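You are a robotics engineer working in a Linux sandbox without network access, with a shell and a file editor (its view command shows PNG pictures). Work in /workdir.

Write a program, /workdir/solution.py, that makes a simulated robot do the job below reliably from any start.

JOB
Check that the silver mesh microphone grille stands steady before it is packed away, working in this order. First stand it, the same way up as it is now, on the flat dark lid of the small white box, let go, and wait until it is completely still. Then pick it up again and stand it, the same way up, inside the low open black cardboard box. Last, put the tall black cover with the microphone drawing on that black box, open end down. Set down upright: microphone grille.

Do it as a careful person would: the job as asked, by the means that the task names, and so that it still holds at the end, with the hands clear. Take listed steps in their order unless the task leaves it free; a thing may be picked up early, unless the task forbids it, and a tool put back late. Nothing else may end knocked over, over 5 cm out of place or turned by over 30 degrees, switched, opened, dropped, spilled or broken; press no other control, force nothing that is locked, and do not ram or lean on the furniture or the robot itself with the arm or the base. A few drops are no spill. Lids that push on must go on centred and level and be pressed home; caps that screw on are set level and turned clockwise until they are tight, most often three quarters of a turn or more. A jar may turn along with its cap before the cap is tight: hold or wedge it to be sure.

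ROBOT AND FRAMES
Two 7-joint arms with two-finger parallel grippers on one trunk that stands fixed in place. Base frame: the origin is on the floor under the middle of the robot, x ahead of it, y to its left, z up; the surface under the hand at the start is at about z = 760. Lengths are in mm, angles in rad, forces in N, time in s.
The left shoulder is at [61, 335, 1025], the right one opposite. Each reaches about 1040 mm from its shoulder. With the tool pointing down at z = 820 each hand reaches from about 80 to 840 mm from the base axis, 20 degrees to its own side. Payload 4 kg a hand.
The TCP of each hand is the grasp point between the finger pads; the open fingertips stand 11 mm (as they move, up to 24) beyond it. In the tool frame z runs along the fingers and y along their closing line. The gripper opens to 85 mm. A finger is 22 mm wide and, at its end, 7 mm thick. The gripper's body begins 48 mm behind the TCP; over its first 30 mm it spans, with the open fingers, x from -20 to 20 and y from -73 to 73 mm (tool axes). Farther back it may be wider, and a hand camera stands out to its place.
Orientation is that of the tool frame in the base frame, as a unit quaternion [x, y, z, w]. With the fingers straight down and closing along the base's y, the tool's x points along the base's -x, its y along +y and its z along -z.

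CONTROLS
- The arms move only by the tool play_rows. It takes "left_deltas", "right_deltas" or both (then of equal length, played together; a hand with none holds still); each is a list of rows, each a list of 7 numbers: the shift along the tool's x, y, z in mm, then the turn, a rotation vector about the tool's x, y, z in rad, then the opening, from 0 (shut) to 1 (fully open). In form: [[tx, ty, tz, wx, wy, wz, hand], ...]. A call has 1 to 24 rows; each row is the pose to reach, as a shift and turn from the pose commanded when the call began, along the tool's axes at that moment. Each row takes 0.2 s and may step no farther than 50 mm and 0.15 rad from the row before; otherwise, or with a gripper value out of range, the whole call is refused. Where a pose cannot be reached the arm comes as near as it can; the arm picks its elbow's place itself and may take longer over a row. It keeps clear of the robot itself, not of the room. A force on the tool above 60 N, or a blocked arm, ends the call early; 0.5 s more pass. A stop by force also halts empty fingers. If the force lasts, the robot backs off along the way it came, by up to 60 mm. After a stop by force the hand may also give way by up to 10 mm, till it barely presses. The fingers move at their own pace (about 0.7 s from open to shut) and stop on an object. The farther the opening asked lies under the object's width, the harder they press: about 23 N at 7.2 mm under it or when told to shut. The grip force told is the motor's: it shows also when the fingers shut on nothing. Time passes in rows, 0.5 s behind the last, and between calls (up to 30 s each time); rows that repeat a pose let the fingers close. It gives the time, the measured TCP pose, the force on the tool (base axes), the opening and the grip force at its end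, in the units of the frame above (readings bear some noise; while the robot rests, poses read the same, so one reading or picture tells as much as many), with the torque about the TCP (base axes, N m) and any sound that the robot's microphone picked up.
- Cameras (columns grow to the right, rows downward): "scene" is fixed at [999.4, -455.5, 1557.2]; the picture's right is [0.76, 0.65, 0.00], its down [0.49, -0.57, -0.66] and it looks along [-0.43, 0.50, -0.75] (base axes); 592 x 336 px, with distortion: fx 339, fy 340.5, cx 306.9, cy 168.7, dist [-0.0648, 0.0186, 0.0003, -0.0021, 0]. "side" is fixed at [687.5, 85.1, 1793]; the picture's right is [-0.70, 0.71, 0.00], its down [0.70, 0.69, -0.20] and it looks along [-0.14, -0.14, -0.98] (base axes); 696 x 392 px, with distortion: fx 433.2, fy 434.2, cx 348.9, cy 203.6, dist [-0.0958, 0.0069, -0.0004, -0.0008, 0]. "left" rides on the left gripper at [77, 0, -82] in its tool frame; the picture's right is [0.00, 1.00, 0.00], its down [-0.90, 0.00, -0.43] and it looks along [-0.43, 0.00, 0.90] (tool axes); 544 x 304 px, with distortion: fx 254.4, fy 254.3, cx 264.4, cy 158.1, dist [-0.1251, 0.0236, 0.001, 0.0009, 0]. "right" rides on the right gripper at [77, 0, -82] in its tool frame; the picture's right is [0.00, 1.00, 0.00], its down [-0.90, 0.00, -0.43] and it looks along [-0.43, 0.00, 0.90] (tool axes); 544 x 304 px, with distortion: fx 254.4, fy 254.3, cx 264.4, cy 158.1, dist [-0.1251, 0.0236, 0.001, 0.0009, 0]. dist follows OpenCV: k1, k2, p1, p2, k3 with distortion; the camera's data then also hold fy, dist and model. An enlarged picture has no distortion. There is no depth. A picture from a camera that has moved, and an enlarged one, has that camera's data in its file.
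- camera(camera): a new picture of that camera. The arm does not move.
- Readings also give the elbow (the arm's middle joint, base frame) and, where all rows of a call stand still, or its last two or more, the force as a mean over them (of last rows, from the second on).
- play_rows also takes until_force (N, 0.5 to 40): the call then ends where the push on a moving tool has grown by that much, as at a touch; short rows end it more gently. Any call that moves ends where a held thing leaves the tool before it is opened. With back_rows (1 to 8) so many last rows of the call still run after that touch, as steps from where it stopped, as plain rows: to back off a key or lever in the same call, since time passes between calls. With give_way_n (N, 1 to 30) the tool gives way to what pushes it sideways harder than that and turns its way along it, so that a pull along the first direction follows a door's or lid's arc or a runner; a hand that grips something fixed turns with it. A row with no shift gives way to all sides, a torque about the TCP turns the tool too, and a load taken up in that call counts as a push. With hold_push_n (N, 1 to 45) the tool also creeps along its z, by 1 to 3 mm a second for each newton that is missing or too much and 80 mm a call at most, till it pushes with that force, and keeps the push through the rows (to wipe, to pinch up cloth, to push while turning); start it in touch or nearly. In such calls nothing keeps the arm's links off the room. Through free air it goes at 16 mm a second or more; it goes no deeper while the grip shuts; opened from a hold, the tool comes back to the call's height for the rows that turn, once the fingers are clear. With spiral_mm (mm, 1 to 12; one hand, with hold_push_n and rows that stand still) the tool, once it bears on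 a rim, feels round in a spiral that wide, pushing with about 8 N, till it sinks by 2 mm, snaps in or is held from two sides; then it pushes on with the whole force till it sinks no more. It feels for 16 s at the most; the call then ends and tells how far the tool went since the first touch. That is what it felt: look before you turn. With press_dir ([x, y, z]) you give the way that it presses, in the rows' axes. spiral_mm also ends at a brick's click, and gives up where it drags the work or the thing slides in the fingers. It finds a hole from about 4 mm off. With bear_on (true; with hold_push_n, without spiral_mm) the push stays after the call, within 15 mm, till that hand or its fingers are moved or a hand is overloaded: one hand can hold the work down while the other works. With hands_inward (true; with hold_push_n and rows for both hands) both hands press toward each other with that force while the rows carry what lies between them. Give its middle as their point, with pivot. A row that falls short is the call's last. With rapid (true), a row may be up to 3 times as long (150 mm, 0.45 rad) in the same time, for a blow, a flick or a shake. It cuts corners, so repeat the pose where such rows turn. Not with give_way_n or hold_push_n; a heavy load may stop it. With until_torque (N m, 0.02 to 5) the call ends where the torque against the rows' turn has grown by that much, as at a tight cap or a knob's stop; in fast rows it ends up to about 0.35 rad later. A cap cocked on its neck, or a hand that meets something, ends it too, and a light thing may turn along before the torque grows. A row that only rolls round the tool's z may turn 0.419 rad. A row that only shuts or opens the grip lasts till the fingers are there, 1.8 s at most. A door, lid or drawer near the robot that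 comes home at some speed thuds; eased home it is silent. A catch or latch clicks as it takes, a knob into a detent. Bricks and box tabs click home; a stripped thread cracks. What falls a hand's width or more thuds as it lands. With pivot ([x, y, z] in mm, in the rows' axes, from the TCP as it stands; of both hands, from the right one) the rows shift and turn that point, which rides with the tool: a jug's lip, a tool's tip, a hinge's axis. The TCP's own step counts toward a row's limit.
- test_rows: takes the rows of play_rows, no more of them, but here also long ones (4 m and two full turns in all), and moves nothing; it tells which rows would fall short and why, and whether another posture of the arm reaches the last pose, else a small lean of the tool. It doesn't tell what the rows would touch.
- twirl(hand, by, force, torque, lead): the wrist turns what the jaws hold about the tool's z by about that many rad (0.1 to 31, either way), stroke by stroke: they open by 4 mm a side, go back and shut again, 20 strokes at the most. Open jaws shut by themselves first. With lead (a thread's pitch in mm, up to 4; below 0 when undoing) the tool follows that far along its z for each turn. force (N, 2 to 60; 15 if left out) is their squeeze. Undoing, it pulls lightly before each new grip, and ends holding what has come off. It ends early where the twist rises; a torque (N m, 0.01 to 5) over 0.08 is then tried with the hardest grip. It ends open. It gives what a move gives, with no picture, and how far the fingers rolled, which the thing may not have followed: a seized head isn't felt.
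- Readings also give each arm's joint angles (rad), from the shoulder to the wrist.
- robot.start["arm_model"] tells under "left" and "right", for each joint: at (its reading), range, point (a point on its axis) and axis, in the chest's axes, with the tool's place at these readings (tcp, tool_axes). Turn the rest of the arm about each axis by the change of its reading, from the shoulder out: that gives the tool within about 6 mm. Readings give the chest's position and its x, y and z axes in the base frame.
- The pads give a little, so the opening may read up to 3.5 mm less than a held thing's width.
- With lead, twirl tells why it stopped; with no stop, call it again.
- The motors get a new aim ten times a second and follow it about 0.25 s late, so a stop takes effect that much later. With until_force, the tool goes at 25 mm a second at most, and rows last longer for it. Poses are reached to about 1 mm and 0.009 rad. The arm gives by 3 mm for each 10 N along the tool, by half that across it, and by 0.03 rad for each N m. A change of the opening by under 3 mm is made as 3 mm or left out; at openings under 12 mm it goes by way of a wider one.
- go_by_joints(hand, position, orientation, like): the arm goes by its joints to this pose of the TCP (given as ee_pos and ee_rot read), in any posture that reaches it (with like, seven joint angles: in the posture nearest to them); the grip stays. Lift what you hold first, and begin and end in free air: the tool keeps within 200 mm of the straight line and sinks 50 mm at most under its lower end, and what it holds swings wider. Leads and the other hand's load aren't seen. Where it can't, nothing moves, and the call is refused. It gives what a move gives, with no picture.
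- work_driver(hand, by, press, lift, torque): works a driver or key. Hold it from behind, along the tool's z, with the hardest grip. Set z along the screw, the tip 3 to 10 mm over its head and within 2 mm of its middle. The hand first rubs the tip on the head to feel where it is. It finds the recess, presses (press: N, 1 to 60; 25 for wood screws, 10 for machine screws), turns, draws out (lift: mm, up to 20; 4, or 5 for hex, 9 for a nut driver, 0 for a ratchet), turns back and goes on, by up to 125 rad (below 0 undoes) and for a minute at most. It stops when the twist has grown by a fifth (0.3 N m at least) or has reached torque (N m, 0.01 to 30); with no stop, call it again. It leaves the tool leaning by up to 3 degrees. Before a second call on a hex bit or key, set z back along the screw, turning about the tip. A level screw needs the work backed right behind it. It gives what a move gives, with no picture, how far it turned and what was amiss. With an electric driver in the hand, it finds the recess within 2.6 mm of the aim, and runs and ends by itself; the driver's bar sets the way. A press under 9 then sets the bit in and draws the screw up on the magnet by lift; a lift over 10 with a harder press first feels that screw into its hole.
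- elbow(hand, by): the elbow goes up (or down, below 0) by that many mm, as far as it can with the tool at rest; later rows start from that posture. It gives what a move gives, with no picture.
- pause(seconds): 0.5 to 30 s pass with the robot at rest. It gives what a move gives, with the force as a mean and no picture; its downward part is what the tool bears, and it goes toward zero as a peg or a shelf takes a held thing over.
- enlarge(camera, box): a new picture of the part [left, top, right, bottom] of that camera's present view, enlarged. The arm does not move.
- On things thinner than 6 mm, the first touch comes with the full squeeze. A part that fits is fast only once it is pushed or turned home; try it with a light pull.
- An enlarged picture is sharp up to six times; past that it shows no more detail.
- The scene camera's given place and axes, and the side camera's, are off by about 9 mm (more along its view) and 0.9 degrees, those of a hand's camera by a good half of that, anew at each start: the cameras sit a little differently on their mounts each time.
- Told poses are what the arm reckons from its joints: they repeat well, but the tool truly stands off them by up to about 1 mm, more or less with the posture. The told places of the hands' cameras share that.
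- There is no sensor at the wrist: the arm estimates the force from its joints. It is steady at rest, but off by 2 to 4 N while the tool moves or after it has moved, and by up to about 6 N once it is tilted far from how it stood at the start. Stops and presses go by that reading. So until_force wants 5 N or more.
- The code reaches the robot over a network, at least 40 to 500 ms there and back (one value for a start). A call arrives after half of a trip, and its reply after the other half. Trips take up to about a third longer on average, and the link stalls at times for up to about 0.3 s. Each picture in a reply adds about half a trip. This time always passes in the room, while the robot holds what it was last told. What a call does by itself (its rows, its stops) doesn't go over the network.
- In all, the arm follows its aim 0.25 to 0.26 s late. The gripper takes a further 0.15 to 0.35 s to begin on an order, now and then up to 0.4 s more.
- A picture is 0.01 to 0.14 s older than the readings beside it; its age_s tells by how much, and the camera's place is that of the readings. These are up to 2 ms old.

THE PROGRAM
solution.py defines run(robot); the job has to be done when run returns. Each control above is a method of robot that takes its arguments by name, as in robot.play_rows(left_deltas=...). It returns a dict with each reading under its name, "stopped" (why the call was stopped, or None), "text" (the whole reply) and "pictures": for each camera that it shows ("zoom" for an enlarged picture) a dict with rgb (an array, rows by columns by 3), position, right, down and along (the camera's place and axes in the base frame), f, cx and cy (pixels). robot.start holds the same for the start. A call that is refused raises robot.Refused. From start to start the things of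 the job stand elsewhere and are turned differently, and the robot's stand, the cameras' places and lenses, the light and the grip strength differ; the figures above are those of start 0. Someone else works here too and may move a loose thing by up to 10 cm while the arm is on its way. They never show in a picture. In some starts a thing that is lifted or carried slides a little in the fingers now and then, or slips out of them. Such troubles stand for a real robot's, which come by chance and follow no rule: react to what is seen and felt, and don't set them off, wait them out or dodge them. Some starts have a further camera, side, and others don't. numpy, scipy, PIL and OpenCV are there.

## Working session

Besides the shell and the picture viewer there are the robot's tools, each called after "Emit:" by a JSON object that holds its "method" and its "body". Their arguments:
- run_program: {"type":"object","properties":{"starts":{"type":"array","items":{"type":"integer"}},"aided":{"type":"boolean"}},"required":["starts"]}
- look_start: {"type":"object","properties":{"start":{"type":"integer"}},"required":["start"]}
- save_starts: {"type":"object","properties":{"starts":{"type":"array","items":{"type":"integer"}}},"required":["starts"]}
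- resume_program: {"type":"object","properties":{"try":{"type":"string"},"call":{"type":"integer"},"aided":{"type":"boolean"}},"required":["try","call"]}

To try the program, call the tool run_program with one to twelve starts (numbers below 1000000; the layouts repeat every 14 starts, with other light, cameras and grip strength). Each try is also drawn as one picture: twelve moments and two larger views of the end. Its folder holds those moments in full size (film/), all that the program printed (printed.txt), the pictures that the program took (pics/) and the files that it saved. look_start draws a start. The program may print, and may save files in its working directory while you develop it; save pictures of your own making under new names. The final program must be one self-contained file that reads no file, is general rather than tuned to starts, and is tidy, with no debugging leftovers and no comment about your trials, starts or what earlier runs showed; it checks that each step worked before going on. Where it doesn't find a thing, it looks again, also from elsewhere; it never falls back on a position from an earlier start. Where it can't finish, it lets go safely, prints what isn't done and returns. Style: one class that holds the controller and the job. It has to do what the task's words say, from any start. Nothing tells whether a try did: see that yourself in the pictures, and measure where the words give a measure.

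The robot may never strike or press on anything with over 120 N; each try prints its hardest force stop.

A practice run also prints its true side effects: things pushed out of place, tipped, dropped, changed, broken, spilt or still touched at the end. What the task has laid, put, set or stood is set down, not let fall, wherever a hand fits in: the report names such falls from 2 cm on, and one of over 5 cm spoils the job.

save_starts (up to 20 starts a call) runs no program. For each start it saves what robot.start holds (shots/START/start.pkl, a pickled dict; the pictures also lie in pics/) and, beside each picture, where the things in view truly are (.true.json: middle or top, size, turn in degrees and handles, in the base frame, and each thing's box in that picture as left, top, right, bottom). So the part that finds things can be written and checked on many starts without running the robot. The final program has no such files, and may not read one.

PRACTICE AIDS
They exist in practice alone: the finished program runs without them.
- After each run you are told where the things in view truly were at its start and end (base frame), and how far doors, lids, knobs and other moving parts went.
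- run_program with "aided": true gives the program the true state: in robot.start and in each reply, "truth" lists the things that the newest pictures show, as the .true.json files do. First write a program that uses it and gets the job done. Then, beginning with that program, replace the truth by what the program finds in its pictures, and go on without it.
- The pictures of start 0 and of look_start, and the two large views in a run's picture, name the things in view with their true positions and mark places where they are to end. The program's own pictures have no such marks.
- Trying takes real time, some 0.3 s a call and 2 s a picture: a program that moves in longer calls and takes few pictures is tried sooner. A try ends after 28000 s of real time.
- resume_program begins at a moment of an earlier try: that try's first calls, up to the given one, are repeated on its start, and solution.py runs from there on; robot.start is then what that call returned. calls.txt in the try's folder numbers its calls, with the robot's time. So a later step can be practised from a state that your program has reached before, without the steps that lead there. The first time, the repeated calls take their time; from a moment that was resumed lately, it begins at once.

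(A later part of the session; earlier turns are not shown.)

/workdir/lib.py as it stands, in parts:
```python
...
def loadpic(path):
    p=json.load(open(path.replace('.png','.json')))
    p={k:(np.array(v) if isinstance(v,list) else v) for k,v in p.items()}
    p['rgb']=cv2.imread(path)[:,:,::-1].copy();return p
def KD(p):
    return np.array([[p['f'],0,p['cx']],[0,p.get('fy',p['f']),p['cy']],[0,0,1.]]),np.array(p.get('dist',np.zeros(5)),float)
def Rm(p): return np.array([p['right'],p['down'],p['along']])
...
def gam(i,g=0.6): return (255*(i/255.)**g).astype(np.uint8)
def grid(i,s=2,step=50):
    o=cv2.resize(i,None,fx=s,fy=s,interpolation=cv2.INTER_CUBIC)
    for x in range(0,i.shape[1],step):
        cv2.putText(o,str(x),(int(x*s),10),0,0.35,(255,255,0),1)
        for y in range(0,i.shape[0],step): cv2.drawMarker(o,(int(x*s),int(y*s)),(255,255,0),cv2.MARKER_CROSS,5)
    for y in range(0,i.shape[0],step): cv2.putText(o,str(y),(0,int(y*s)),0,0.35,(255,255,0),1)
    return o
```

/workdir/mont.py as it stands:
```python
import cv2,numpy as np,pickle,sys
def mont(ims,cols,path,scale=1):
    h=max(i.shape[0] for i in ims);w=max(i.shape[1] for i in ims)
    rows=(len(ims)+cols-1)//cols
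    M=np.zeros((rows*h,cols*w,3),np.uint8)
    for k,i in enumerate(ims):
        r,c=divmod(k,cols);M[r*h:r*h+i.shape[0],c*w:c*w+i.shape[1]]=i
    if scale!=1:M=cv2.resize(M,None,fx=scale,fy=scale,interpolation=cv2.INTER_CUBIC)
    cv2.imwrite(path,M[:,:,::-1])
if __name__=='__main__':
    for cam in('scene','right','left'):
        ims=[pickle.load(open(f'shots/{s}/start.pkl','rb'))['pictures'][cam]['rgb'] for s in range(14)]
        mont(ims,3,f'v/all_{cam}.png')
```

View /workdir/v/a.png

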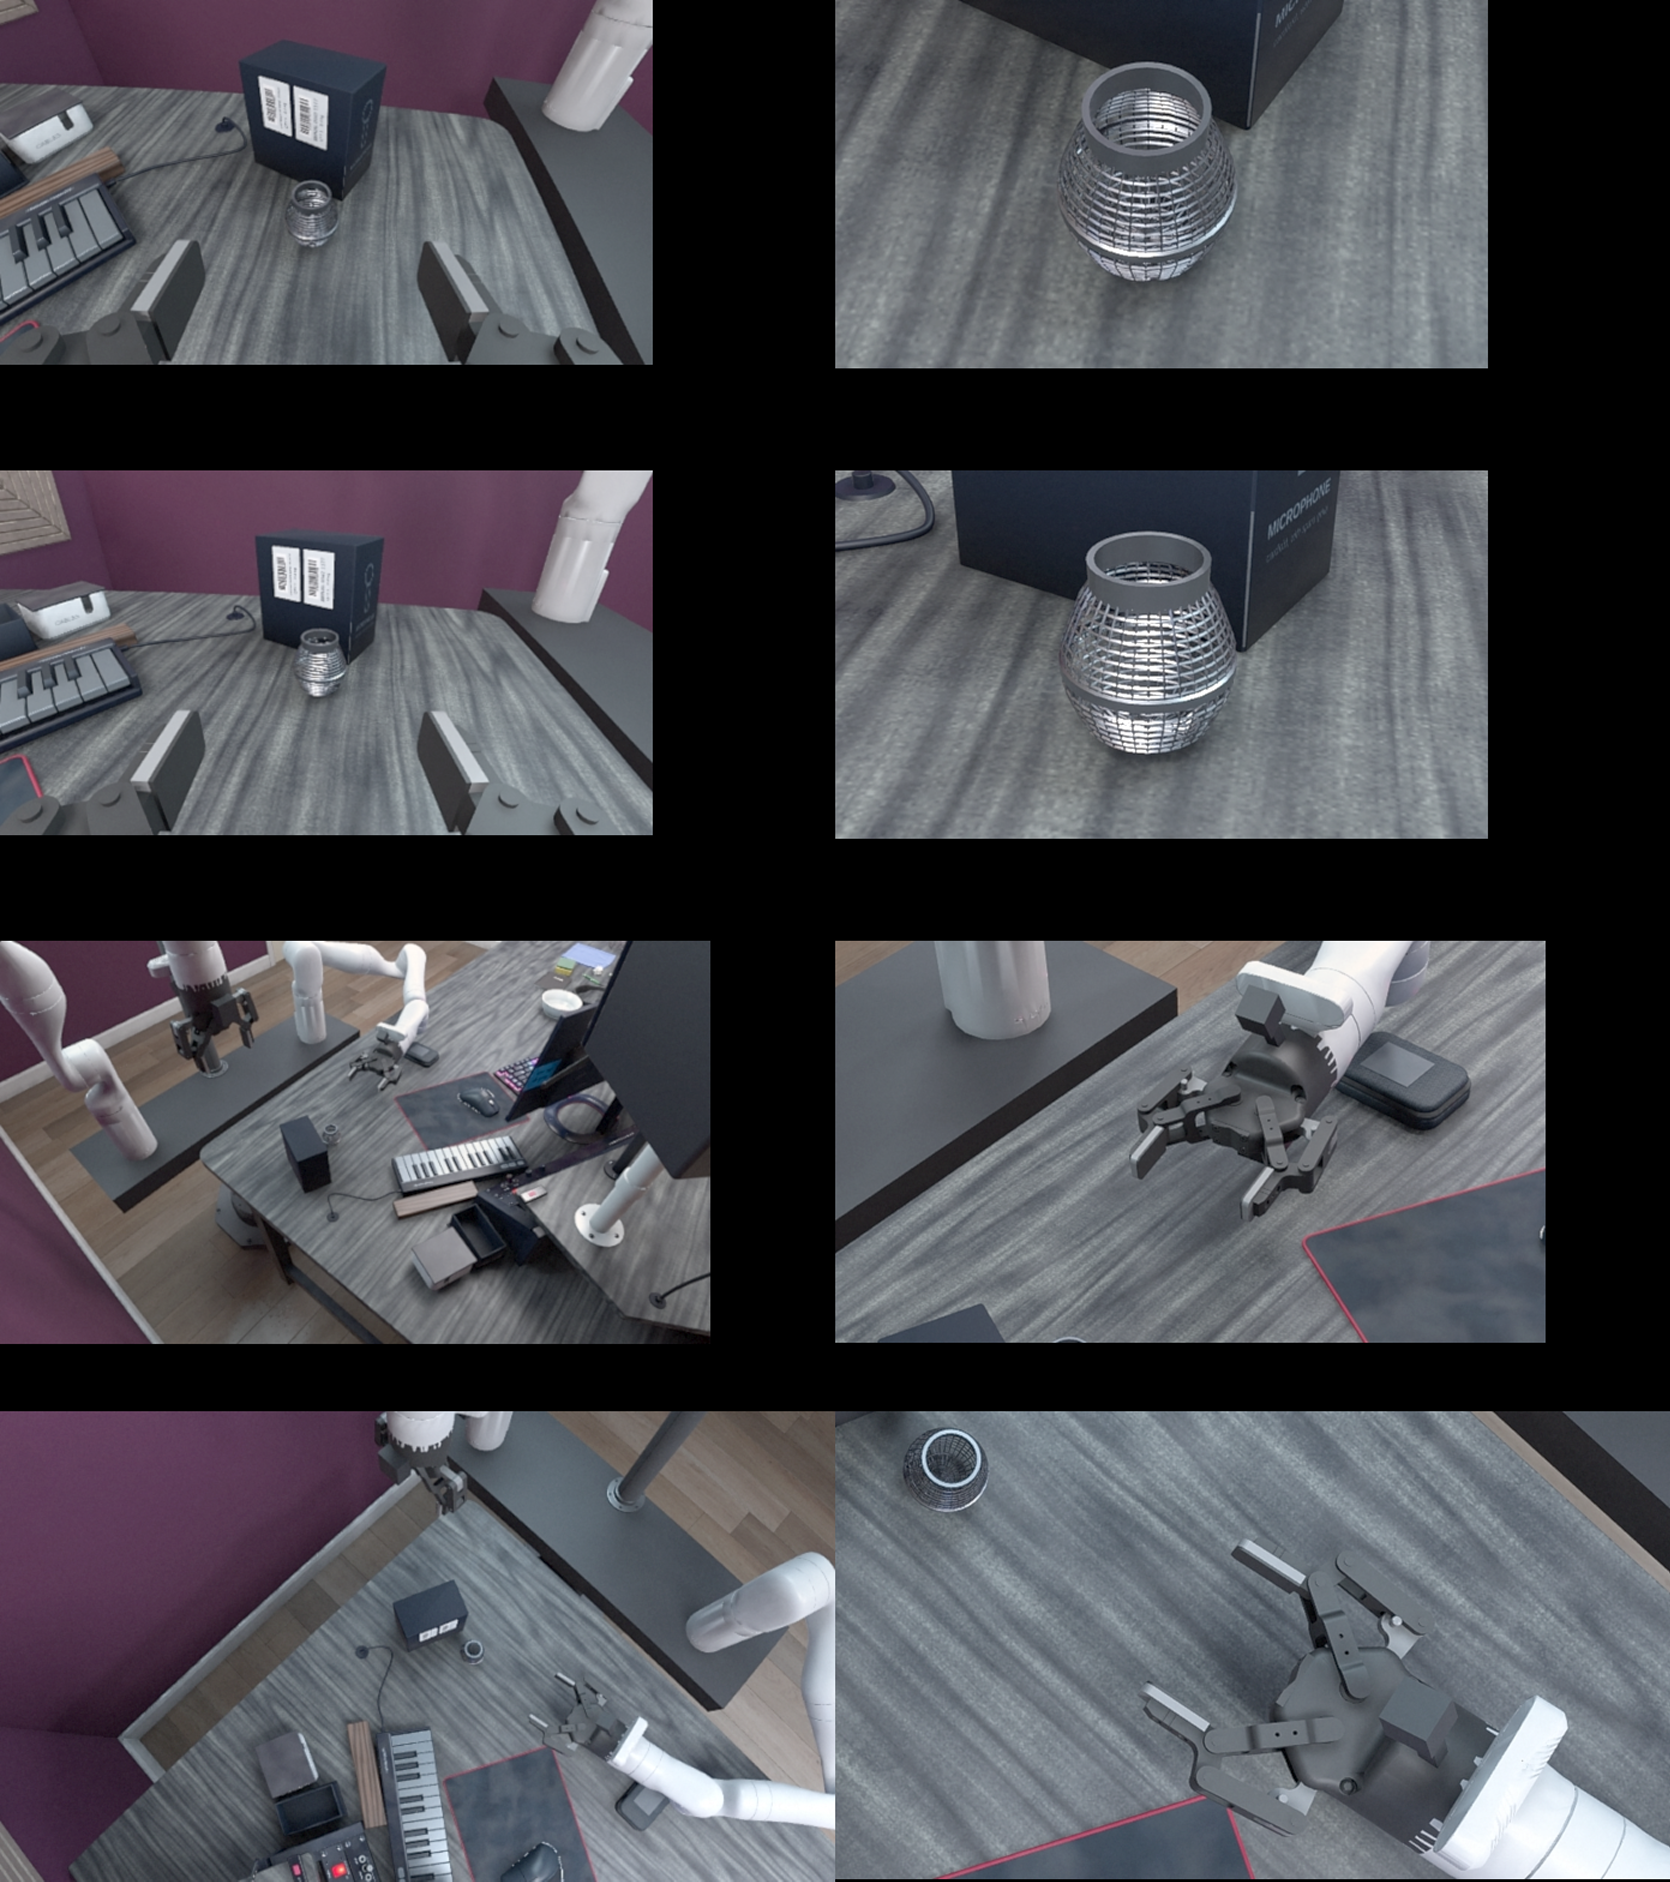

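View /workdir/v/b.png

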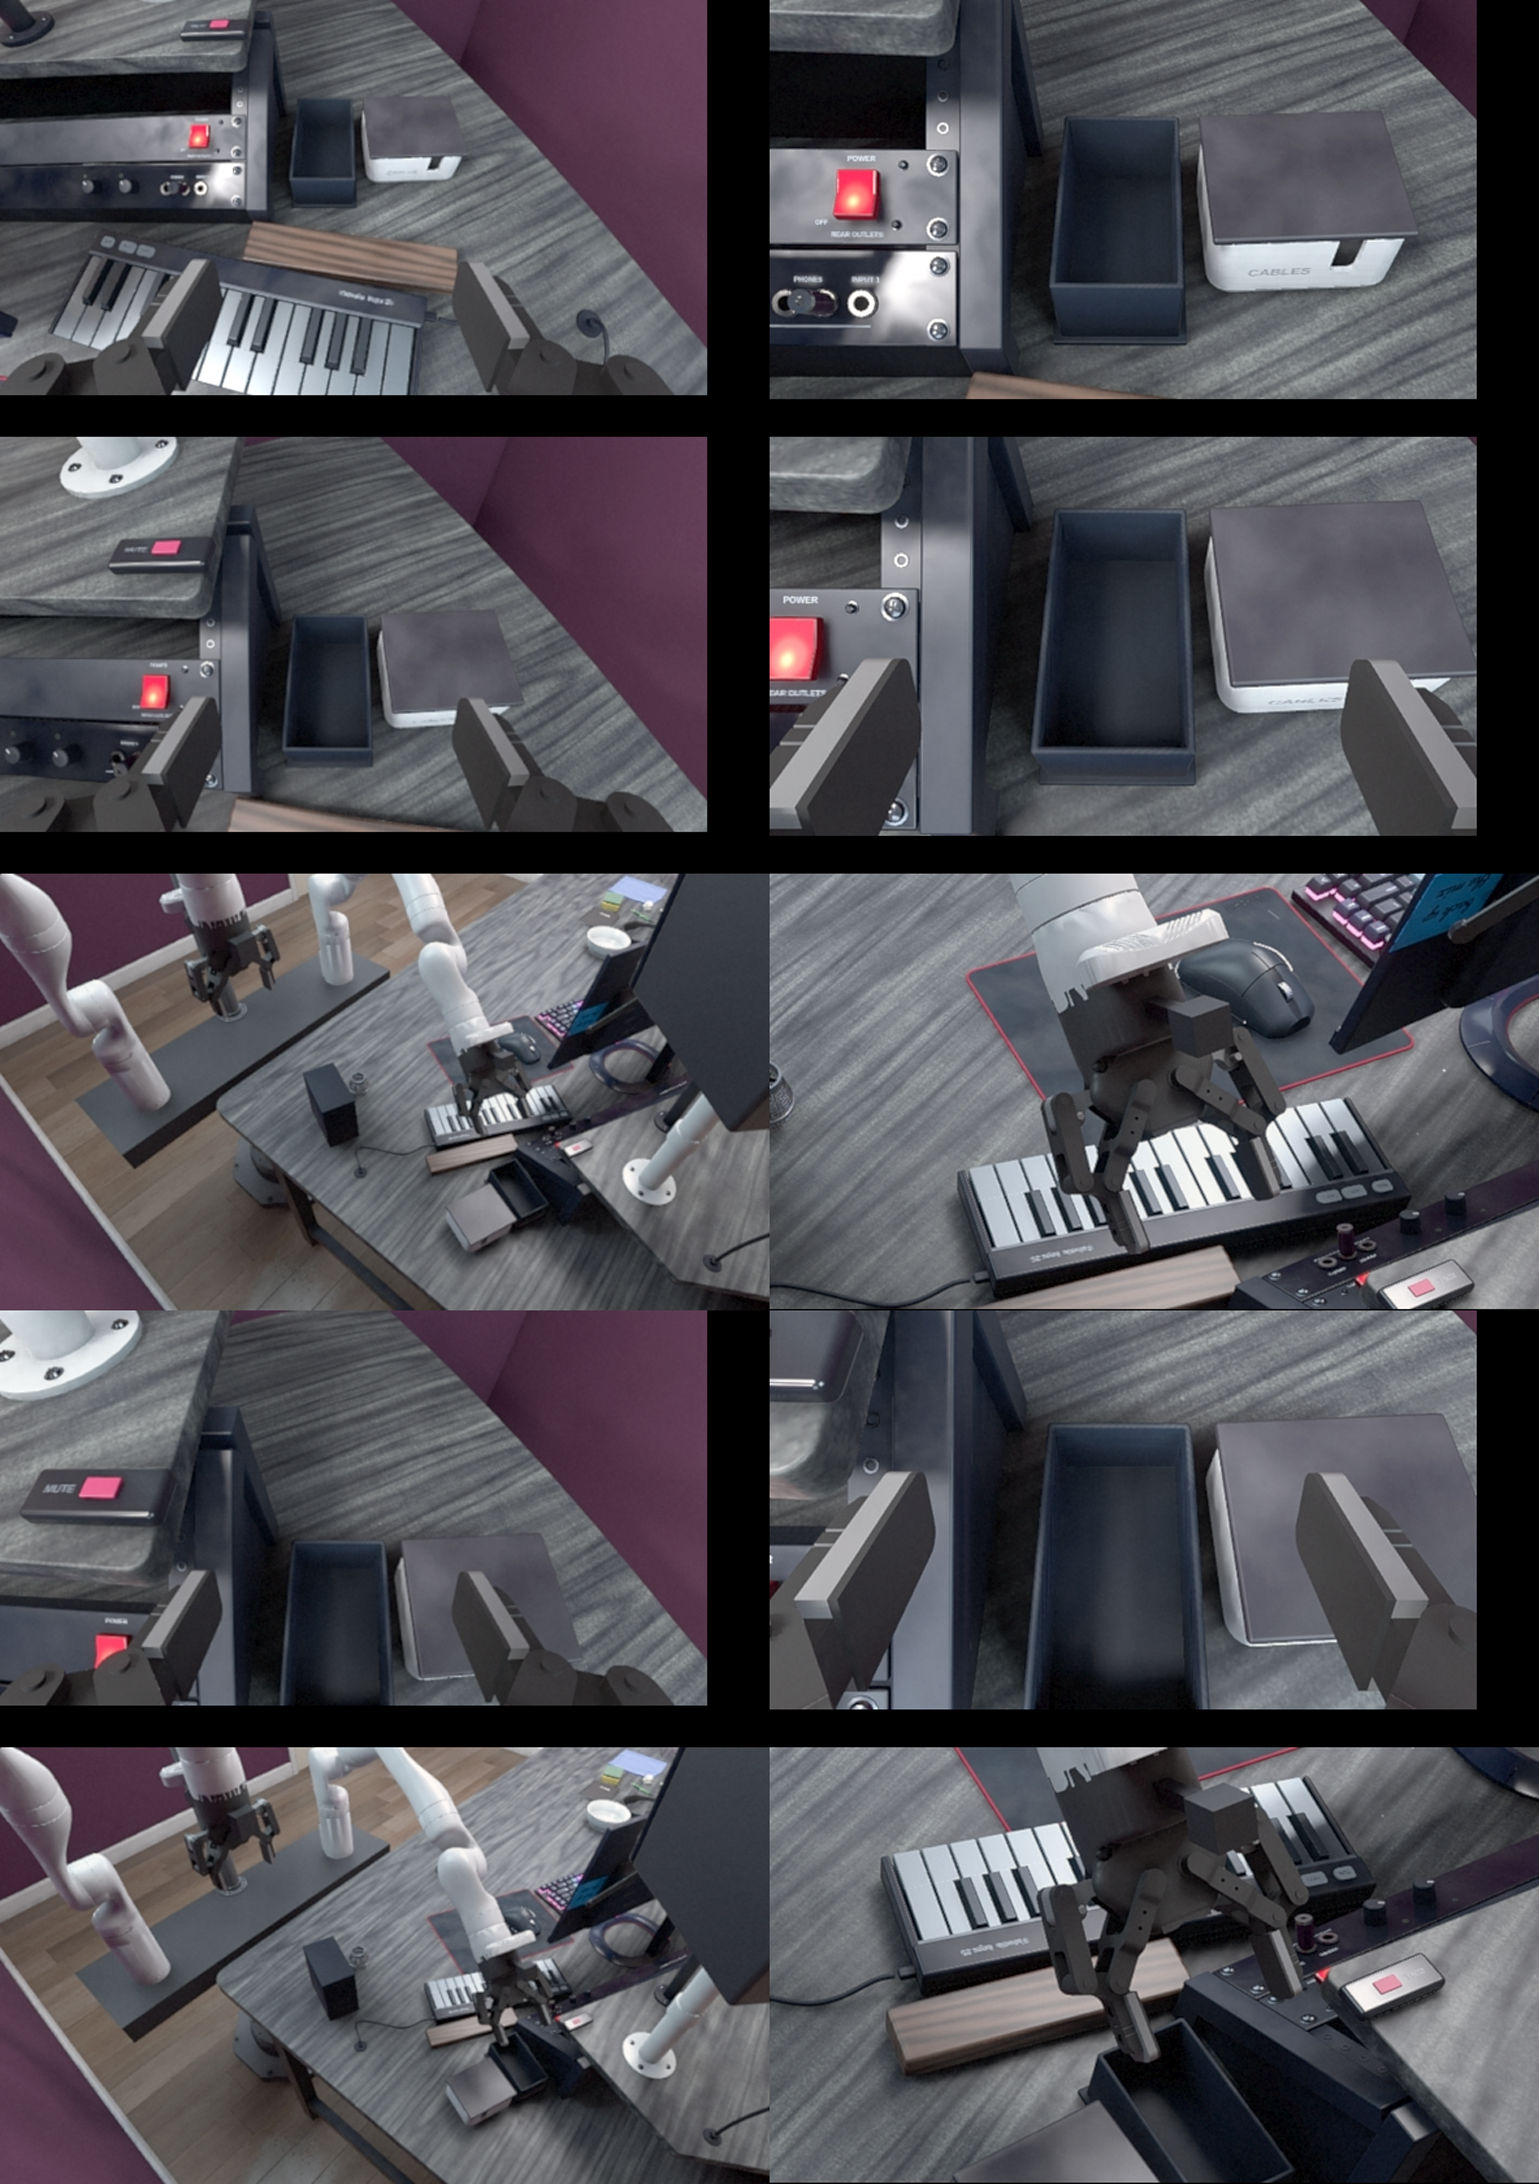

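```bash
cd /workdir; cat > cal.py <<'E'
from lib import *
from scipy.spatial.transform import Rotation as Rot
from scipy.optimize import least_squares
import itertools
def feats(p):
    g=cv2.cvtColor(gam(p['rgb'],.6),cv2.COLOR_RGB2GRAY)
    k,d=cv2.SIFT_create(contrastThreshold=0.015,enable_precise_upscale=True).detectAndCompute(g,None)
    K,D=KD(p);n=cv2.undistortPoints(np.array([a.pt for a in k]).reshape(-1,1,2),K,D)[:,0]
    return np.c_[n,np.ones(len(n))],np.sqrt(d/d.sum(1,keepdims=True))
def fix(p,x):
    q=dict(p);M=Rm(p);q['position']=p['position']+x[:3]@M
    q['right'],q['down'],q['along']=Rot.from_rotvec(x[3:]).as_matrix().T@M;return q
def calib(P,verbose=True):
    F=[feats(p) for p in P];prs=[]
    for i,j in itertools.combinations(range(len(P)),2):
        if np.linalg.norm(P[i]['position']-P[j]['position'])<15:continue
        m=[a for a,b in cv2.BFMatcher().knnMatch(F[i][1],F[j][1],k=2) if a.distance<.8*b.distance]
        if len(m)>5:prs.append((i,j,F[i][0][[a.queryIdx for a in m]],F[j][0][[a.trainIdx for a in m]]))
    def res(x):
        Q=[fix(p,x) for p in P];o=[]
        for i,j,a,b in prs:
            a=a@Rm(Q[i]);b=b@Rm(Q[j]);t=Q[j]['position']-Q[i]['position']
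            ta,tb=np.cross(t,a),np.cross(t,b)
            o.append(254*(ta*b).sum(1)/np.sqrt((ta**2).sum(1)+(tb**2).sum(1)))
        return np.concatenate(o)
    x=np.zeros(6)
    for s in(4,1.5,.5,.25):
        k=np.abs(res(x))<4*s
        r=least_squares(lambda x:np.r_[res(x)[k],x[:3]/5*s,x[3:]/.01*s],x,loss='cauchy',f_scale=s,x_scale=[1,1,1,.003,.003,.003]);x=r.x
    if verbose:print(x[:3],np.degrees(x[3:]),k.sum(),len(k),np.median(np.abs(res(x)[k])),np.sqrt(np.diag(np.linalg.inv(r.jac.T@r.jac)))*.25*np.array([1,1,1,57,57,57]))
    return x
if __name__=='__main__':
    np.set_printoptions(precision=2,suppress=True,linewidth=150)
    f=sorted(glob.glob('runs/003_start0/pics/*.png'))
    L=[loadpic(x) for x in f if 'left' in x];Z=[loadpic(x) for x in f if 'zoom' in x and int(x.split('/')[-1][:3]) in(6,9,18,21,26)]
    calib(L);x=calib(L+Z);np.save('v/x3.npy',x)
E
python3 cal.py; python3 -c "
from lib import *
ims=[grid(gam(loadpic(f'runs/003_start0/pics/{n:03d}_zoom.png')['rgb'][:,100:420],.5),2.5,20) for n in (18,21,6,9)]
mont(ims,2,'v/a.png')"
```

```text
[0.5  4.05 0.25] [ 0.23  0.73 -0.16] 1114 1855 0.22338489408848433 [0.25 0.2  0.31 0.03 0.02 0.03]
[0.03 4.   1.06] [ 0.25  0.76 -0.24] 2620 4496 0.13362202813652077 [0.27 0.15 0.34 0.02 0.02 0.02]
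```

View /workdir/v/a.png

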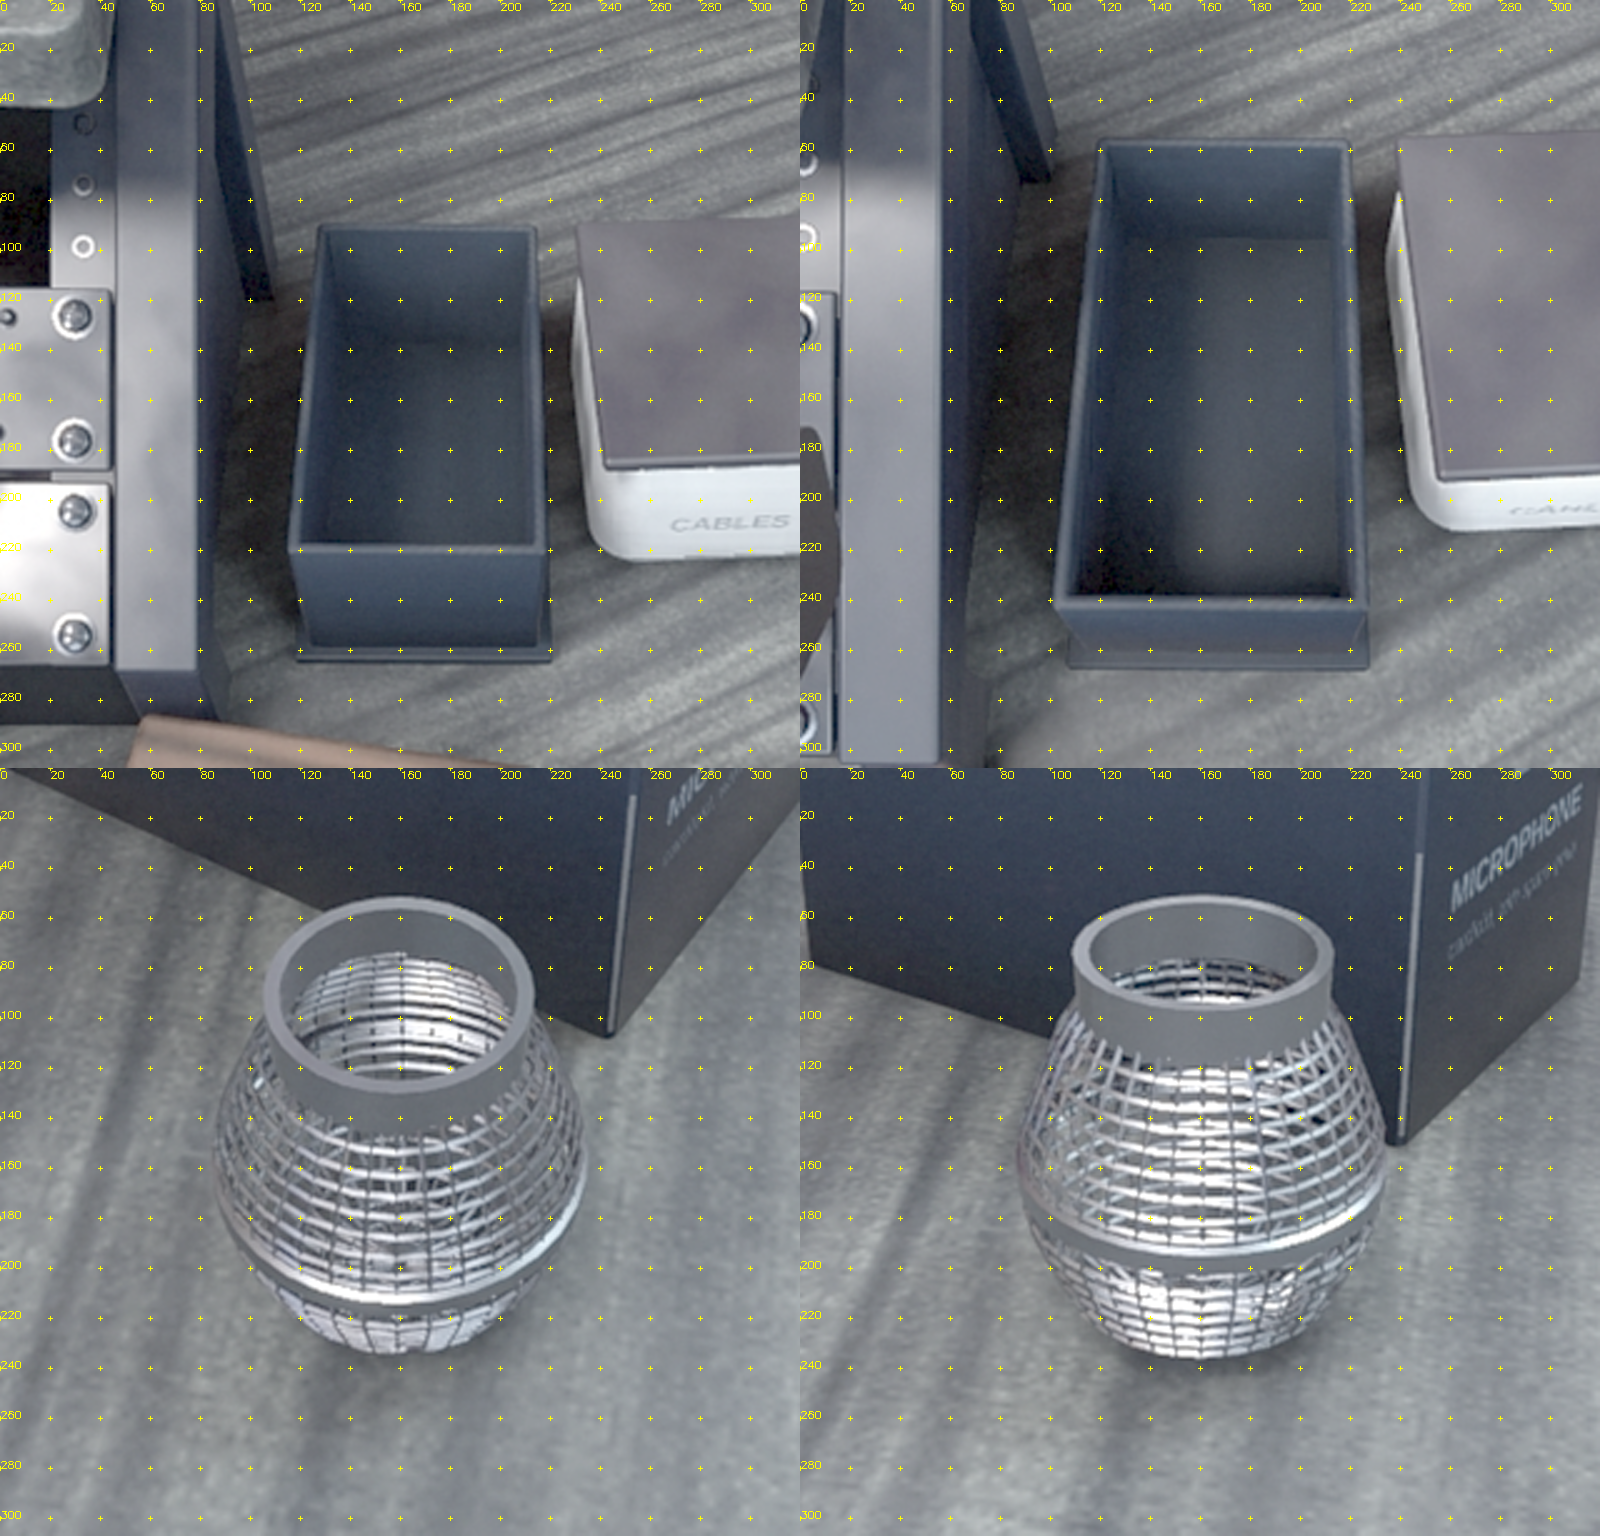

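```bash
cd /workdir; python3 -c "
from cal import *
np.set_printoptions(precision=1,suppress=True,linewidth=150)
x=np.load('v/x3.npy')
a=[fix(loadpic(f'runs/003_start0/pics/{n:03d}_zoom.png'),x) for n in (18,21,6,9)]
uv=lambda X,Y:np.array([(X%800+.5)/2.5-.5+100,(Y%768+.5)/2.5-.5])
c,s=np.cos(np.radians(-25)),np.sin(np.radians(-25))
loc=lambda P:np.array([(P[0]-893)*c+(P[1]-5)*s,-(P[0]-893)*s+(P[1]-5)*c,P[2]])
def T(n,*o):
    X,r=tri([(a[k],uv(x,y)) for k,x,y in o]);print(n,X,loc(X),r)
T('far left',(0,318,225),(1,1097,139));T('far right',(0,537,226),(1,1351,140))
T('near left',(0,288,552),(1,1054,610));T('near right',(0,546,553),(1,1369,610))
T('in near left',(0,300,542),(1,1068,596));T('in near right',(0,534,543),(1,1355,596))
T('flange nl',(0,296,661),(1,1067,668));T('flange nr',(0,552,662),(1,1370,669))
T('lid far left',(0,577,221),(1,1398,134));T('lid near left',(0,604,469),(1,1438,478))
T('screw1',(0,74,316),(1,797,325))
for n,k,X,Y,z in(('wall foot l',0,311,647,764),('wall foot r',0,537,648,764),('cheek foot',0,222,718,760),('cheek front top r',0,196,670,790),('shelf',0,107,70,905)):print(n,loc(atz(a[k],uv(X,Y),z)[0]))
for k,pts in((2,[(264,995),(534,995),(400,897),(400,1092),(279,995),(519,995)]),(3,[(1072,953),(1334,953),(1203,895),(1203,1013)])):
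    print(atz(a[k],[uv(*p) for p in pts],815))
T('ring L',(2,264,995),(3,1072,953));T('ring R',(2,534,995),(3,1334,953));T('collar bottom near',(2,400,1137),(3,1203,1066));T('collar top near',(2,400,1092),(3,1203,1013));T('band near',(2,400,1308),(3,1203,1261))
"
```

```text
far left [956.6  10.2 807.9] [ 55.4  31.6 807.9] [[-0.0, -0.0], [0.0, 0.0]]
far right [930.2 -46.  808.6] [ 55.3 -30.5 808.6] [[0.1, -0.0], [-0.2, 0.0]]
near left [855.1  57.2 808.6] [-56.4  31.3 808.6] [[0.3, -0.0], [-0.5, -0.1]]
near right [829.4   1.1 808.4] [-56.  -30.4 808.4] [[0.0, -0.0], [-0.0, -0.1]]
in near left [856.3  53.7 809.1] [-53.8  28.6 809.1] [[0.2, -0.0], [-0.3, -0.0]]
in near right [832.8   2.6 809. ] [-53.5 -27.6 809. ] [[0.1, -0.1], [-0.2, -0.0]]
flange nl [853.8  61.9 760.9] [-59.6  35.  760.9] [[-0.1, -0.1], [0.1, -0.0]]
flange nr [824.5  -1.1 760.9] [-59.5 -34.5 760.9] [[0.2, -0.1], [-0.3, -0.0]]
lid far left [926.6 -56.9 809.4] [ 56.6 -41.9 809.4] [[0.2, -0.1], [-0.3, 0.0]]
lid near left [847.6 -24.6 806. ] [-28.6 -46.  806. ] [[0.3, -0.1], [-0.4, 0.0]]
screw1 [ 783.9   60.1 1001.5] [-122.2    3.8 1001.5] [[80.8, -157.1], [-407.9, 701.9]]
wall foot l [-56.9  30.7 764. ]
wall foot r [-56.9 -30.2 764. ]
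cheek foot [-76.4  53.3 760. ]
cheek front top r [-78.5  54.4 790. ]
shelf [-10.5  57.7 905. ]
[[478.2  13.7 815. ]
 [446.5   8.1 815. ]
 [465.3  -5.8 815. ]
 [459.5  26.  815. ]
 [476.4  13.4 815. ]
 [448.3   8.4 815. ]]
[[478.   15.7 815. ]
 [446.3  10.  815. ]
 [464.9  -4.1 815. ]
 [459.7  28.6 815. ]]
ring L [478.8  12.  813.2] [-378.4 -168.7  813.2] [[-0.3, -0.1], [0.3, 0.1]]
ring R [446.6   6.5 813.3] [-405.2 -187.3  813.3] [[0.2, -0.0], [-0.1, 0.0]]
collar bottom near [459.9  25.2 806. ] [-401.1 -164.7  806. ] [[-0.7, -0.1], [0.7, 0.1]]
collar top near [460.2  23.9 812.5] [-400.2 -165.8  812.5] [[-0.8, -0.1], [0.8, 0.1]]
band near [458.4  33.2 783.3] [-405.8 -158.1  783.3] [[-0.4, -0.1], [0.5, 0.1]]
```

```bash
cd /workdir; cat > base.py <<'E'
import numpy as np
from scipy.spatial.transform import Rotation as Rot
np.set_printoptions(precision=1,suppress=True,linewidth=150)
UP=np.array([0,0,1.])
def attitude(az,tilt):
    a,t=np.radians([az,tilt]);ca,sa,ct,st=np.cos(a),np.sin(a),np.cos(t),np.sin(t)
    x=np.array([ct*ca,ct*sa,st]);z=np.array([st*ca,st*sa,-ct])
    return np.column_stack([x,np.cross(z,x),z])
def heading(az): return np.array([np.cos(np.radians(az)),np.sin(np.radians(az)),0])
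class B:
    def __init__(s,robot):
        s.r=robot;s.st=dict(robot.start);s.g={h:min(1,s.st[h+'_grip_width']/85) for h in('left','right')}
        s.T={};s.up(robot.start);s.log=open('log.txt','w')
    def P(s,*a): print(*a,file=s.log,flush=True)
    def up(s,r):
        s.st.update(r)
        for t in r.get('truth',[]):
            if 'centre' in t:s.T[t['name']]=t
        return r
    def pose(s,h): return np.array(s.st[h+'_ee_pos']),Rot.from_quat(s.st[h+'_ee_rot']).as_matrix()
    def angles(s,h):
        R=s.pose(h)[1];az=np.degrees(np.arctan2(R[0,1],-R[1,1]))
        az=(az+250)%360-250
        return az,np.degrees(np.arctan2(R[2,0],-R[2,2]))
    def rows(s,h,poses):
        p0,R0=s.pose(h)
        return [[float(x) for x in (*(R0.T@(p-p0)),*Rot.from_matrix(R0.T@attitude(a,t)).as_rotvec(),s.g[h])] for p,a,t in poses]
    def move(s,h,p,az=None,tilt=None,step=40,g=None,**k):
        if g is not None:s.g[h]=g/85
        p=np.array(p,float);p0=s.pose(h)[0];a0,t0=s.angles(h)
        az=a0 if az is None else az;tilt=t0 if tilt is None else tilt
        n=int(max(1,np.ceil(np.linalg.norm(p-p0)/step),np.ceil(np.hypot(az-a0,tilt-t0)/7)))
        way=[(p0+(p-p0)*f,a0+(az-a0)*f,t0+(tilt-t0)*f) for f in np.arange(1,n+1)/n]
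        for i in range(0,n,20):
            r=s.up(s.r.play_rows(**{h+'_deltas':s.rows(h,way[i:i+20])},**k))
            if r['stopped']:break
        extra=[l for l in r['text'].split('\n') if not l.startswith(('left_','right_','time','chest','truth'))]
        s.P(h,'t',r['time_s'],p,round(az),round(tilt),'err',s.pose(h)[0]-p,np.array(s.angles(h))-(az,tilt),r['stopped'],'F',r.get(h+'_ft_force'),'w',r.get(h+'_grip_width'),r.get(h+'_grasp_force'),'q',np.array(r.get(h+'_joint angles')),'el',np.array(r[h+'_elbow']).round(),extra)
        return r
    def grip(s,h,w):
        s.g[h]=w/85;r=s.up(s.r.play_rows(**{h+'_deltas':[[0,0,0,0,0,0,w/85]]}))
        s.P('grip',w,'t',r['time_s'],r.get(h+'_grip_width'),r.get(h+'_grasp_force'),r.get(h+'_ft_force'),r['stopped']);return r
    def cam(s,c='left'): return s.up(s.r.camera(camera=c))['pictures'][c]
    def zoom(s,c,P,half,p=None):
        p=p or s.cam(c);d=np.array(P)-p['position']
        u=p['cx']+p['f']*d@p['right']/(d@p['along']);v=p['cy']+p['f']*d@p['down']/(d@p['along'])
        H,W=p['rgb'].shape[:2];hw=half*W/H
        u=np.clip(u,hw,W-hw);v=np.clip(v,half,H-half)
        return s.up(s.r.enlarge(camera=c,box=[int(u-hw),int(v-half),int(u+hw),int(v+half)]))['pictures']['zoom']
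    def show(s,*names):
        for n in names:t=s.T[n];s.P('   ',n,t['centre'],t['yaw'],t['tilt'],t['foot_top_z'])
E
cat base.py > solution.py; cat >> solution.py <<'E'
G,C,W,X='microphone grille','microphone box lid','cable box lid','microphone box'
def run(robot):
    b=B(robot);L='left'
    c=lambda n:np.array(b.T[n]['centre'])
    b.move('right',[330,-335,1330],-180,0)
    b.cam('right')
    b.move(L,[420,120,1080],-110,15);b.cam()
    b.move(L,[380,60,1080],-50,30);b.cam()
    b.move(L,[400,40,1060],10,35);b.cam()
    b.move(L,[600,60,1040],-25,50);b.cam()
    b.move(L,[700,-20,980],-5,60);b.cam()
    t=55;azb=b.T[X]['yaw']+90
    g=c(G);g[2]=760
    S=np.array([61,335,1025.]);best=None
    for az in range(-130,31,10):
        z=attitude(az,t)[:,2];p=g+24*UP-8.7*z;d=np.linalg.norm(p-309.5*z-S)
        cl=1e9;Rc=Rot.from_euler('z',b.T[C]['yaw'],degrees=True).as_matrix()
        for pt in[(0,y,zz) for zz,w in((20,42),(-20,50),(-50,70),(-80,70),(-120,45),(-170,45)) for y in(-w,0,w)]:
            q=Rc.T@(p+attitude(az,t)@pt-c(C));cl=min(cl,np.linalg.norm(np.maximum(np.abs(q[:2])-(35.5,61),0)))
        cost=abs(az-azb)+max(0,380-d)*2+max(0,40-cl)*10
        if best is None or cost<best[0]:best=cost,az,p
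    _,az,p=best
    b.move(L,[520,50,1020],-30,t)
    b.move(L,p-30*heading(az)+UP*170,az,t,g=70)
    r=b.r.test_rows(left_deltas=b.rows(L,[(p,az,t),(p+UP*100,az,t),(c(W)+UP*100,azb,t),(c(W)+UP*100+[200,0,0],azb,t)]));b.P(r)
    b.cam();b.show(G)
    b.move(L,p-20*heading(az)+UP*70,az,t);b.zoom(L,g+UP*40,60);b.show(G)
    g=c(G);g[2]=760;z=attitude(az,t)[:,2];p=g+24*UP-8.7*z
    b.move(L,p,az,t,step=20);b.cam();b.show(G)
    b.grip(L,0);b.zoom(L,g+UP*45,100);b.show(G)
    b.move(L,p+UP*30,step=15);b.cam();b.show(G)
    b.move(L,p+UP*150);b.cam();b.show(G)
    w=c(W);w[2]=811;z=attitude(azb,t)[:,2];p=w+24*UP-8.7*z
    b.move(L,p+UP*100-heading(azb)*60,azb,t);b.cam();b.show(G,W)
    b.move(L,p+UP*20,azb,t);b.zoom(L,w+UP*65,100);b.show(G,W);b.P(b.pose(L)[0])
    p=b.pose(L)[0]+w+27.5*UP-c(G)
    b.move(L,p,azb,t,step=8);b.grip(L,66);b.cam();b.show(G,W)
    b.move(L,p+UP*70-heading(azb)*30,azb,t,step=20);b.r.pause(seconds=2);b.zoom(L,w+UP*45,60);b.show(G,W)
    g=c(G);g[2]=811;R=attitude(azb,t)
    off=UP*47.5+heading(azb)*1-R@[-11,0,23.7]
    b.grip(L,48)
    b.move(L,g+off+UP*10,azb,t,step=20);b.move(L,g+off,azb,t,step=20);b.grip(L,0);b.zoom(L,g+UP*55,100);b.show(G)
    b.move(L,g+off+UP*12,azb,t,step=10);b.cam();b.show(G,X)
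    x=c(X)-heading(azb)*15;x[2]=764
    b.move(L,x+off+UP*59,azb,t,step=20);b.cam();b.show(G,X)
    b.move(L,x+off+UP*10,azb,t,step=15);b.cam();b.show(G,X)
    b.move(L,x+off,azb,t,step=10);b.grip(L,42);b.cam();b.show(G,X)
    b.move(L,x+off+UP*80-heading(azb)*30,azb,t,step=20);b.zoom(L,x+UP*46,100);b.show(G,X)
    b.move(L,[600,30,1020],azb,t,g=85);b.cam()
    az=(b.T[C]['yaw']+90+150)%180-150
    k=c(C);k[2]=886;R=attitude(az,t)
    off=lambda az:-heading(az)*61+attitude(az,t)[:,2]*27
    b.move(L,k+off(az)+UP*110-heading(az)*20,az,t);b.cam();b.show(C)
    k=c(C);k[2]=886
    b.move(L,k+off(az)+UP*45,az,t);b.cam()
    b.move(L,k+off(az),az,t,step=15);b.cam();b.show(C);b.grip(L,0);b.cam();b.show(C)
    b.move(L,k+off(az)+UP*20,step=10);b.cam();b.show(C)
    b.move(L,k+off(az)+UP*90);b.cam();b.show(C)
    x=c(X);x[2]=890
    b.move(L,x+off(azb)+UP*100-heading(azb)*150-heading(azb+90)*40,azb,t,step=30);b.cam();b.show(C,X)
    b.move(L,x+off(azb)+UP*80-heading(azb+90)*90-heading(azb)*30,azb,t,step=30);b.cam();b.show(C,X)
    b.move(L,x+off(azb)+UP*65,azb,t,step=30);b.move(L,x+off(azb)+UP*62,azb,t,step=30);b.cam();b.show(C,X);b.zoom('scene',x-UP*70,30)
    r=b.move(L,x+off(azb)+UP*35,azb,t,step=3,until_force=6);b.cam();b.show(C,X)
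    if not r['stopped']:
        r=b.move(L,x+off(azb)-UP*3,azb,t,step=3,until_force=8);b.cam();b.show(C,X)
    b.grip(L,85);b.cam();b.show(C,X)
    b.move(L,b.pose(L)[0]+UP*70-heading(azb)*50);b.cam();b.show(C,X);b.zoom('scene',x-UP*70,30)
E
```

```text
(no output)
```

Emit:
{"method": "run_program", "body": {"starts": [0], "aided": true}}

```text
start 0: the program ran to its end; ended at 99 s after 89 calls; force stops 0; side effects: none; picture: runs/004_start0/film.png
truly, at the start (base frame, mm): microphone grille middle [462.0, 9.0, 787.0], turned -81.0 degrees; cable box lid middle [868.0, -88.0, 807.0], turned -112.0 degrees; microphone box top [893.0, 5.0, 764.0], turned -115.0 degrees; microphone box lid middle [480.0, -93.0, 823.0], turned -113.0 degrees; microphone box middle [893.0, 5.0, 785.0], turned -115.0 degrees; top c piano key middle [662.0, 46.0, 783.0], turned to -0.0 degrees (shut 0.0, open 4.0); high b piano key middle [671.0, 63.0, 783.0], turned to -0.0 degrees (shut 0.0, open 4.0); high a piano key middle [681.0, 83.0, 783.0], turned to -0.0 degrees (shut 0.0, open 4.0); high g piano key middle [693.0, 100.0, 783.0], turned to -0.0 degrees (shut 0.0, open 4.0); music keyboard cord middle [621.0, -87.0, 768.0]; high a sharp piano key middle [697.0, 58.0, 787.0], turned to -0.0 degrees (shut 0.0, open 4.0); high f piano key middle [709.0, 114.0, 783.0], turned to -0.0 degrees (shut 0.0, open 4.0); high g sharp piano key middle [710.0, 75.0, 787.0], turned to -0.0 degrees (shut 0.0, open 4.0); high e piano key middle [720.0, 129.0, 783.0], turned to -0.0 degrees (shut 0.0, open 4.0); high f sharp piano key middle [722.0, 91.0, 787.0], turned to -0.0 degrees (shut 0.0, open 4.0); sticky note middle [834.0, 301.0, 1002.0], turned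 -112.0 degrees
truly, at the end (base frame, mm): microphone grille middle [878.0, 9.0, 791.0], turned -19.0 degrees; cable box lid middle [868.0, -88.0, 807.0], turned -112.0 degrees; microphone box top [892.0, 3.0, 764.0], turned -114.0 degrees; microphone box lid middle [893.0, 2.0, 873.0], turned -115.0 degrees; microphone box middle [892.0, 3.0, 785.0], turned -114.0 degrees; remote mute button middle [947.0, 70.0, 921.0], slid to -0.0 (shut 0.0, open 1.0); remote control middle [949.0, 74.0, 915.0], turned -116.0 degrees; rack power switch middle [919.0, 121.0, 837.0], turned to 11.0 degrees (shut -11.0, open 11.0); wooden palm rest middle [773.0, 31.0, 770.0], turned -124.0 degrees; jack adapter middle [891.0, 151.0, 807.0], turned -115.0 degrees; high f sharp piano key middle [722.0, 91.0, 787.0], turned to -0.0 degrees (shut 0.0, open 4.0); high d sharp piano key middle [746.0, 124.0, 787.0], turned to -0.0 degrees (shut 0.0, open 4.0); high g sharp piano key middle [710.0, 75.0, 787.0], turned to -0.0 degrees (shut 0.0, open 4.0); high c sharp piano key middle [758.0, 141.0, 787.0], turned to -0.0 degrees (shut 0.0, open 4.0); high a sharp piano key middle [697.0, 58.0, 787.0], turned to -0.0 degrees (shut 0.0, open 4.0); high f piano key middle [709.0, 114.0, 783.0], turned to -0.0 degrees (shut 0.0, open 4.0)
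truly, parts that move: top c piano key turns from 0 (shut) to 4 (open) degrees: -0 at the start, -0 to -0 on the way, -0 at the end; high b piano key turns from 0 (shut) to 4 (open) degrees: -0 at the start, -0 to -0 on the way, -0 at the end; high a piano key turns from 0 (shut) to 4 (open) degrees: -0 at the start, -0 to -0 on the way, -0 at the end; high g piano key turns from 0 (shut) to 4 (open) degrees: -0 at the start, -0 to -0 on the way, -0 at the end; high a sharp piano key turns from 0 (shut) to 4 (open) degrees: -0 at the start, -0 to -0 on the way, -0 at the end; high f piano key turns from 0 (shut) to 4 (open) degrees: -0 at the start, -0 to -0 on the way, -0 at the end; high g sharp piano key turns from 0 (shut) to 4 (open) degrees: -0 at the start, -0 to -0 on the way, -0 at the end; high e piano key turns from 0 (shut) to 4 (open) degrees: -0 at the start, -0 to -0 on the way, -0 at the end
```

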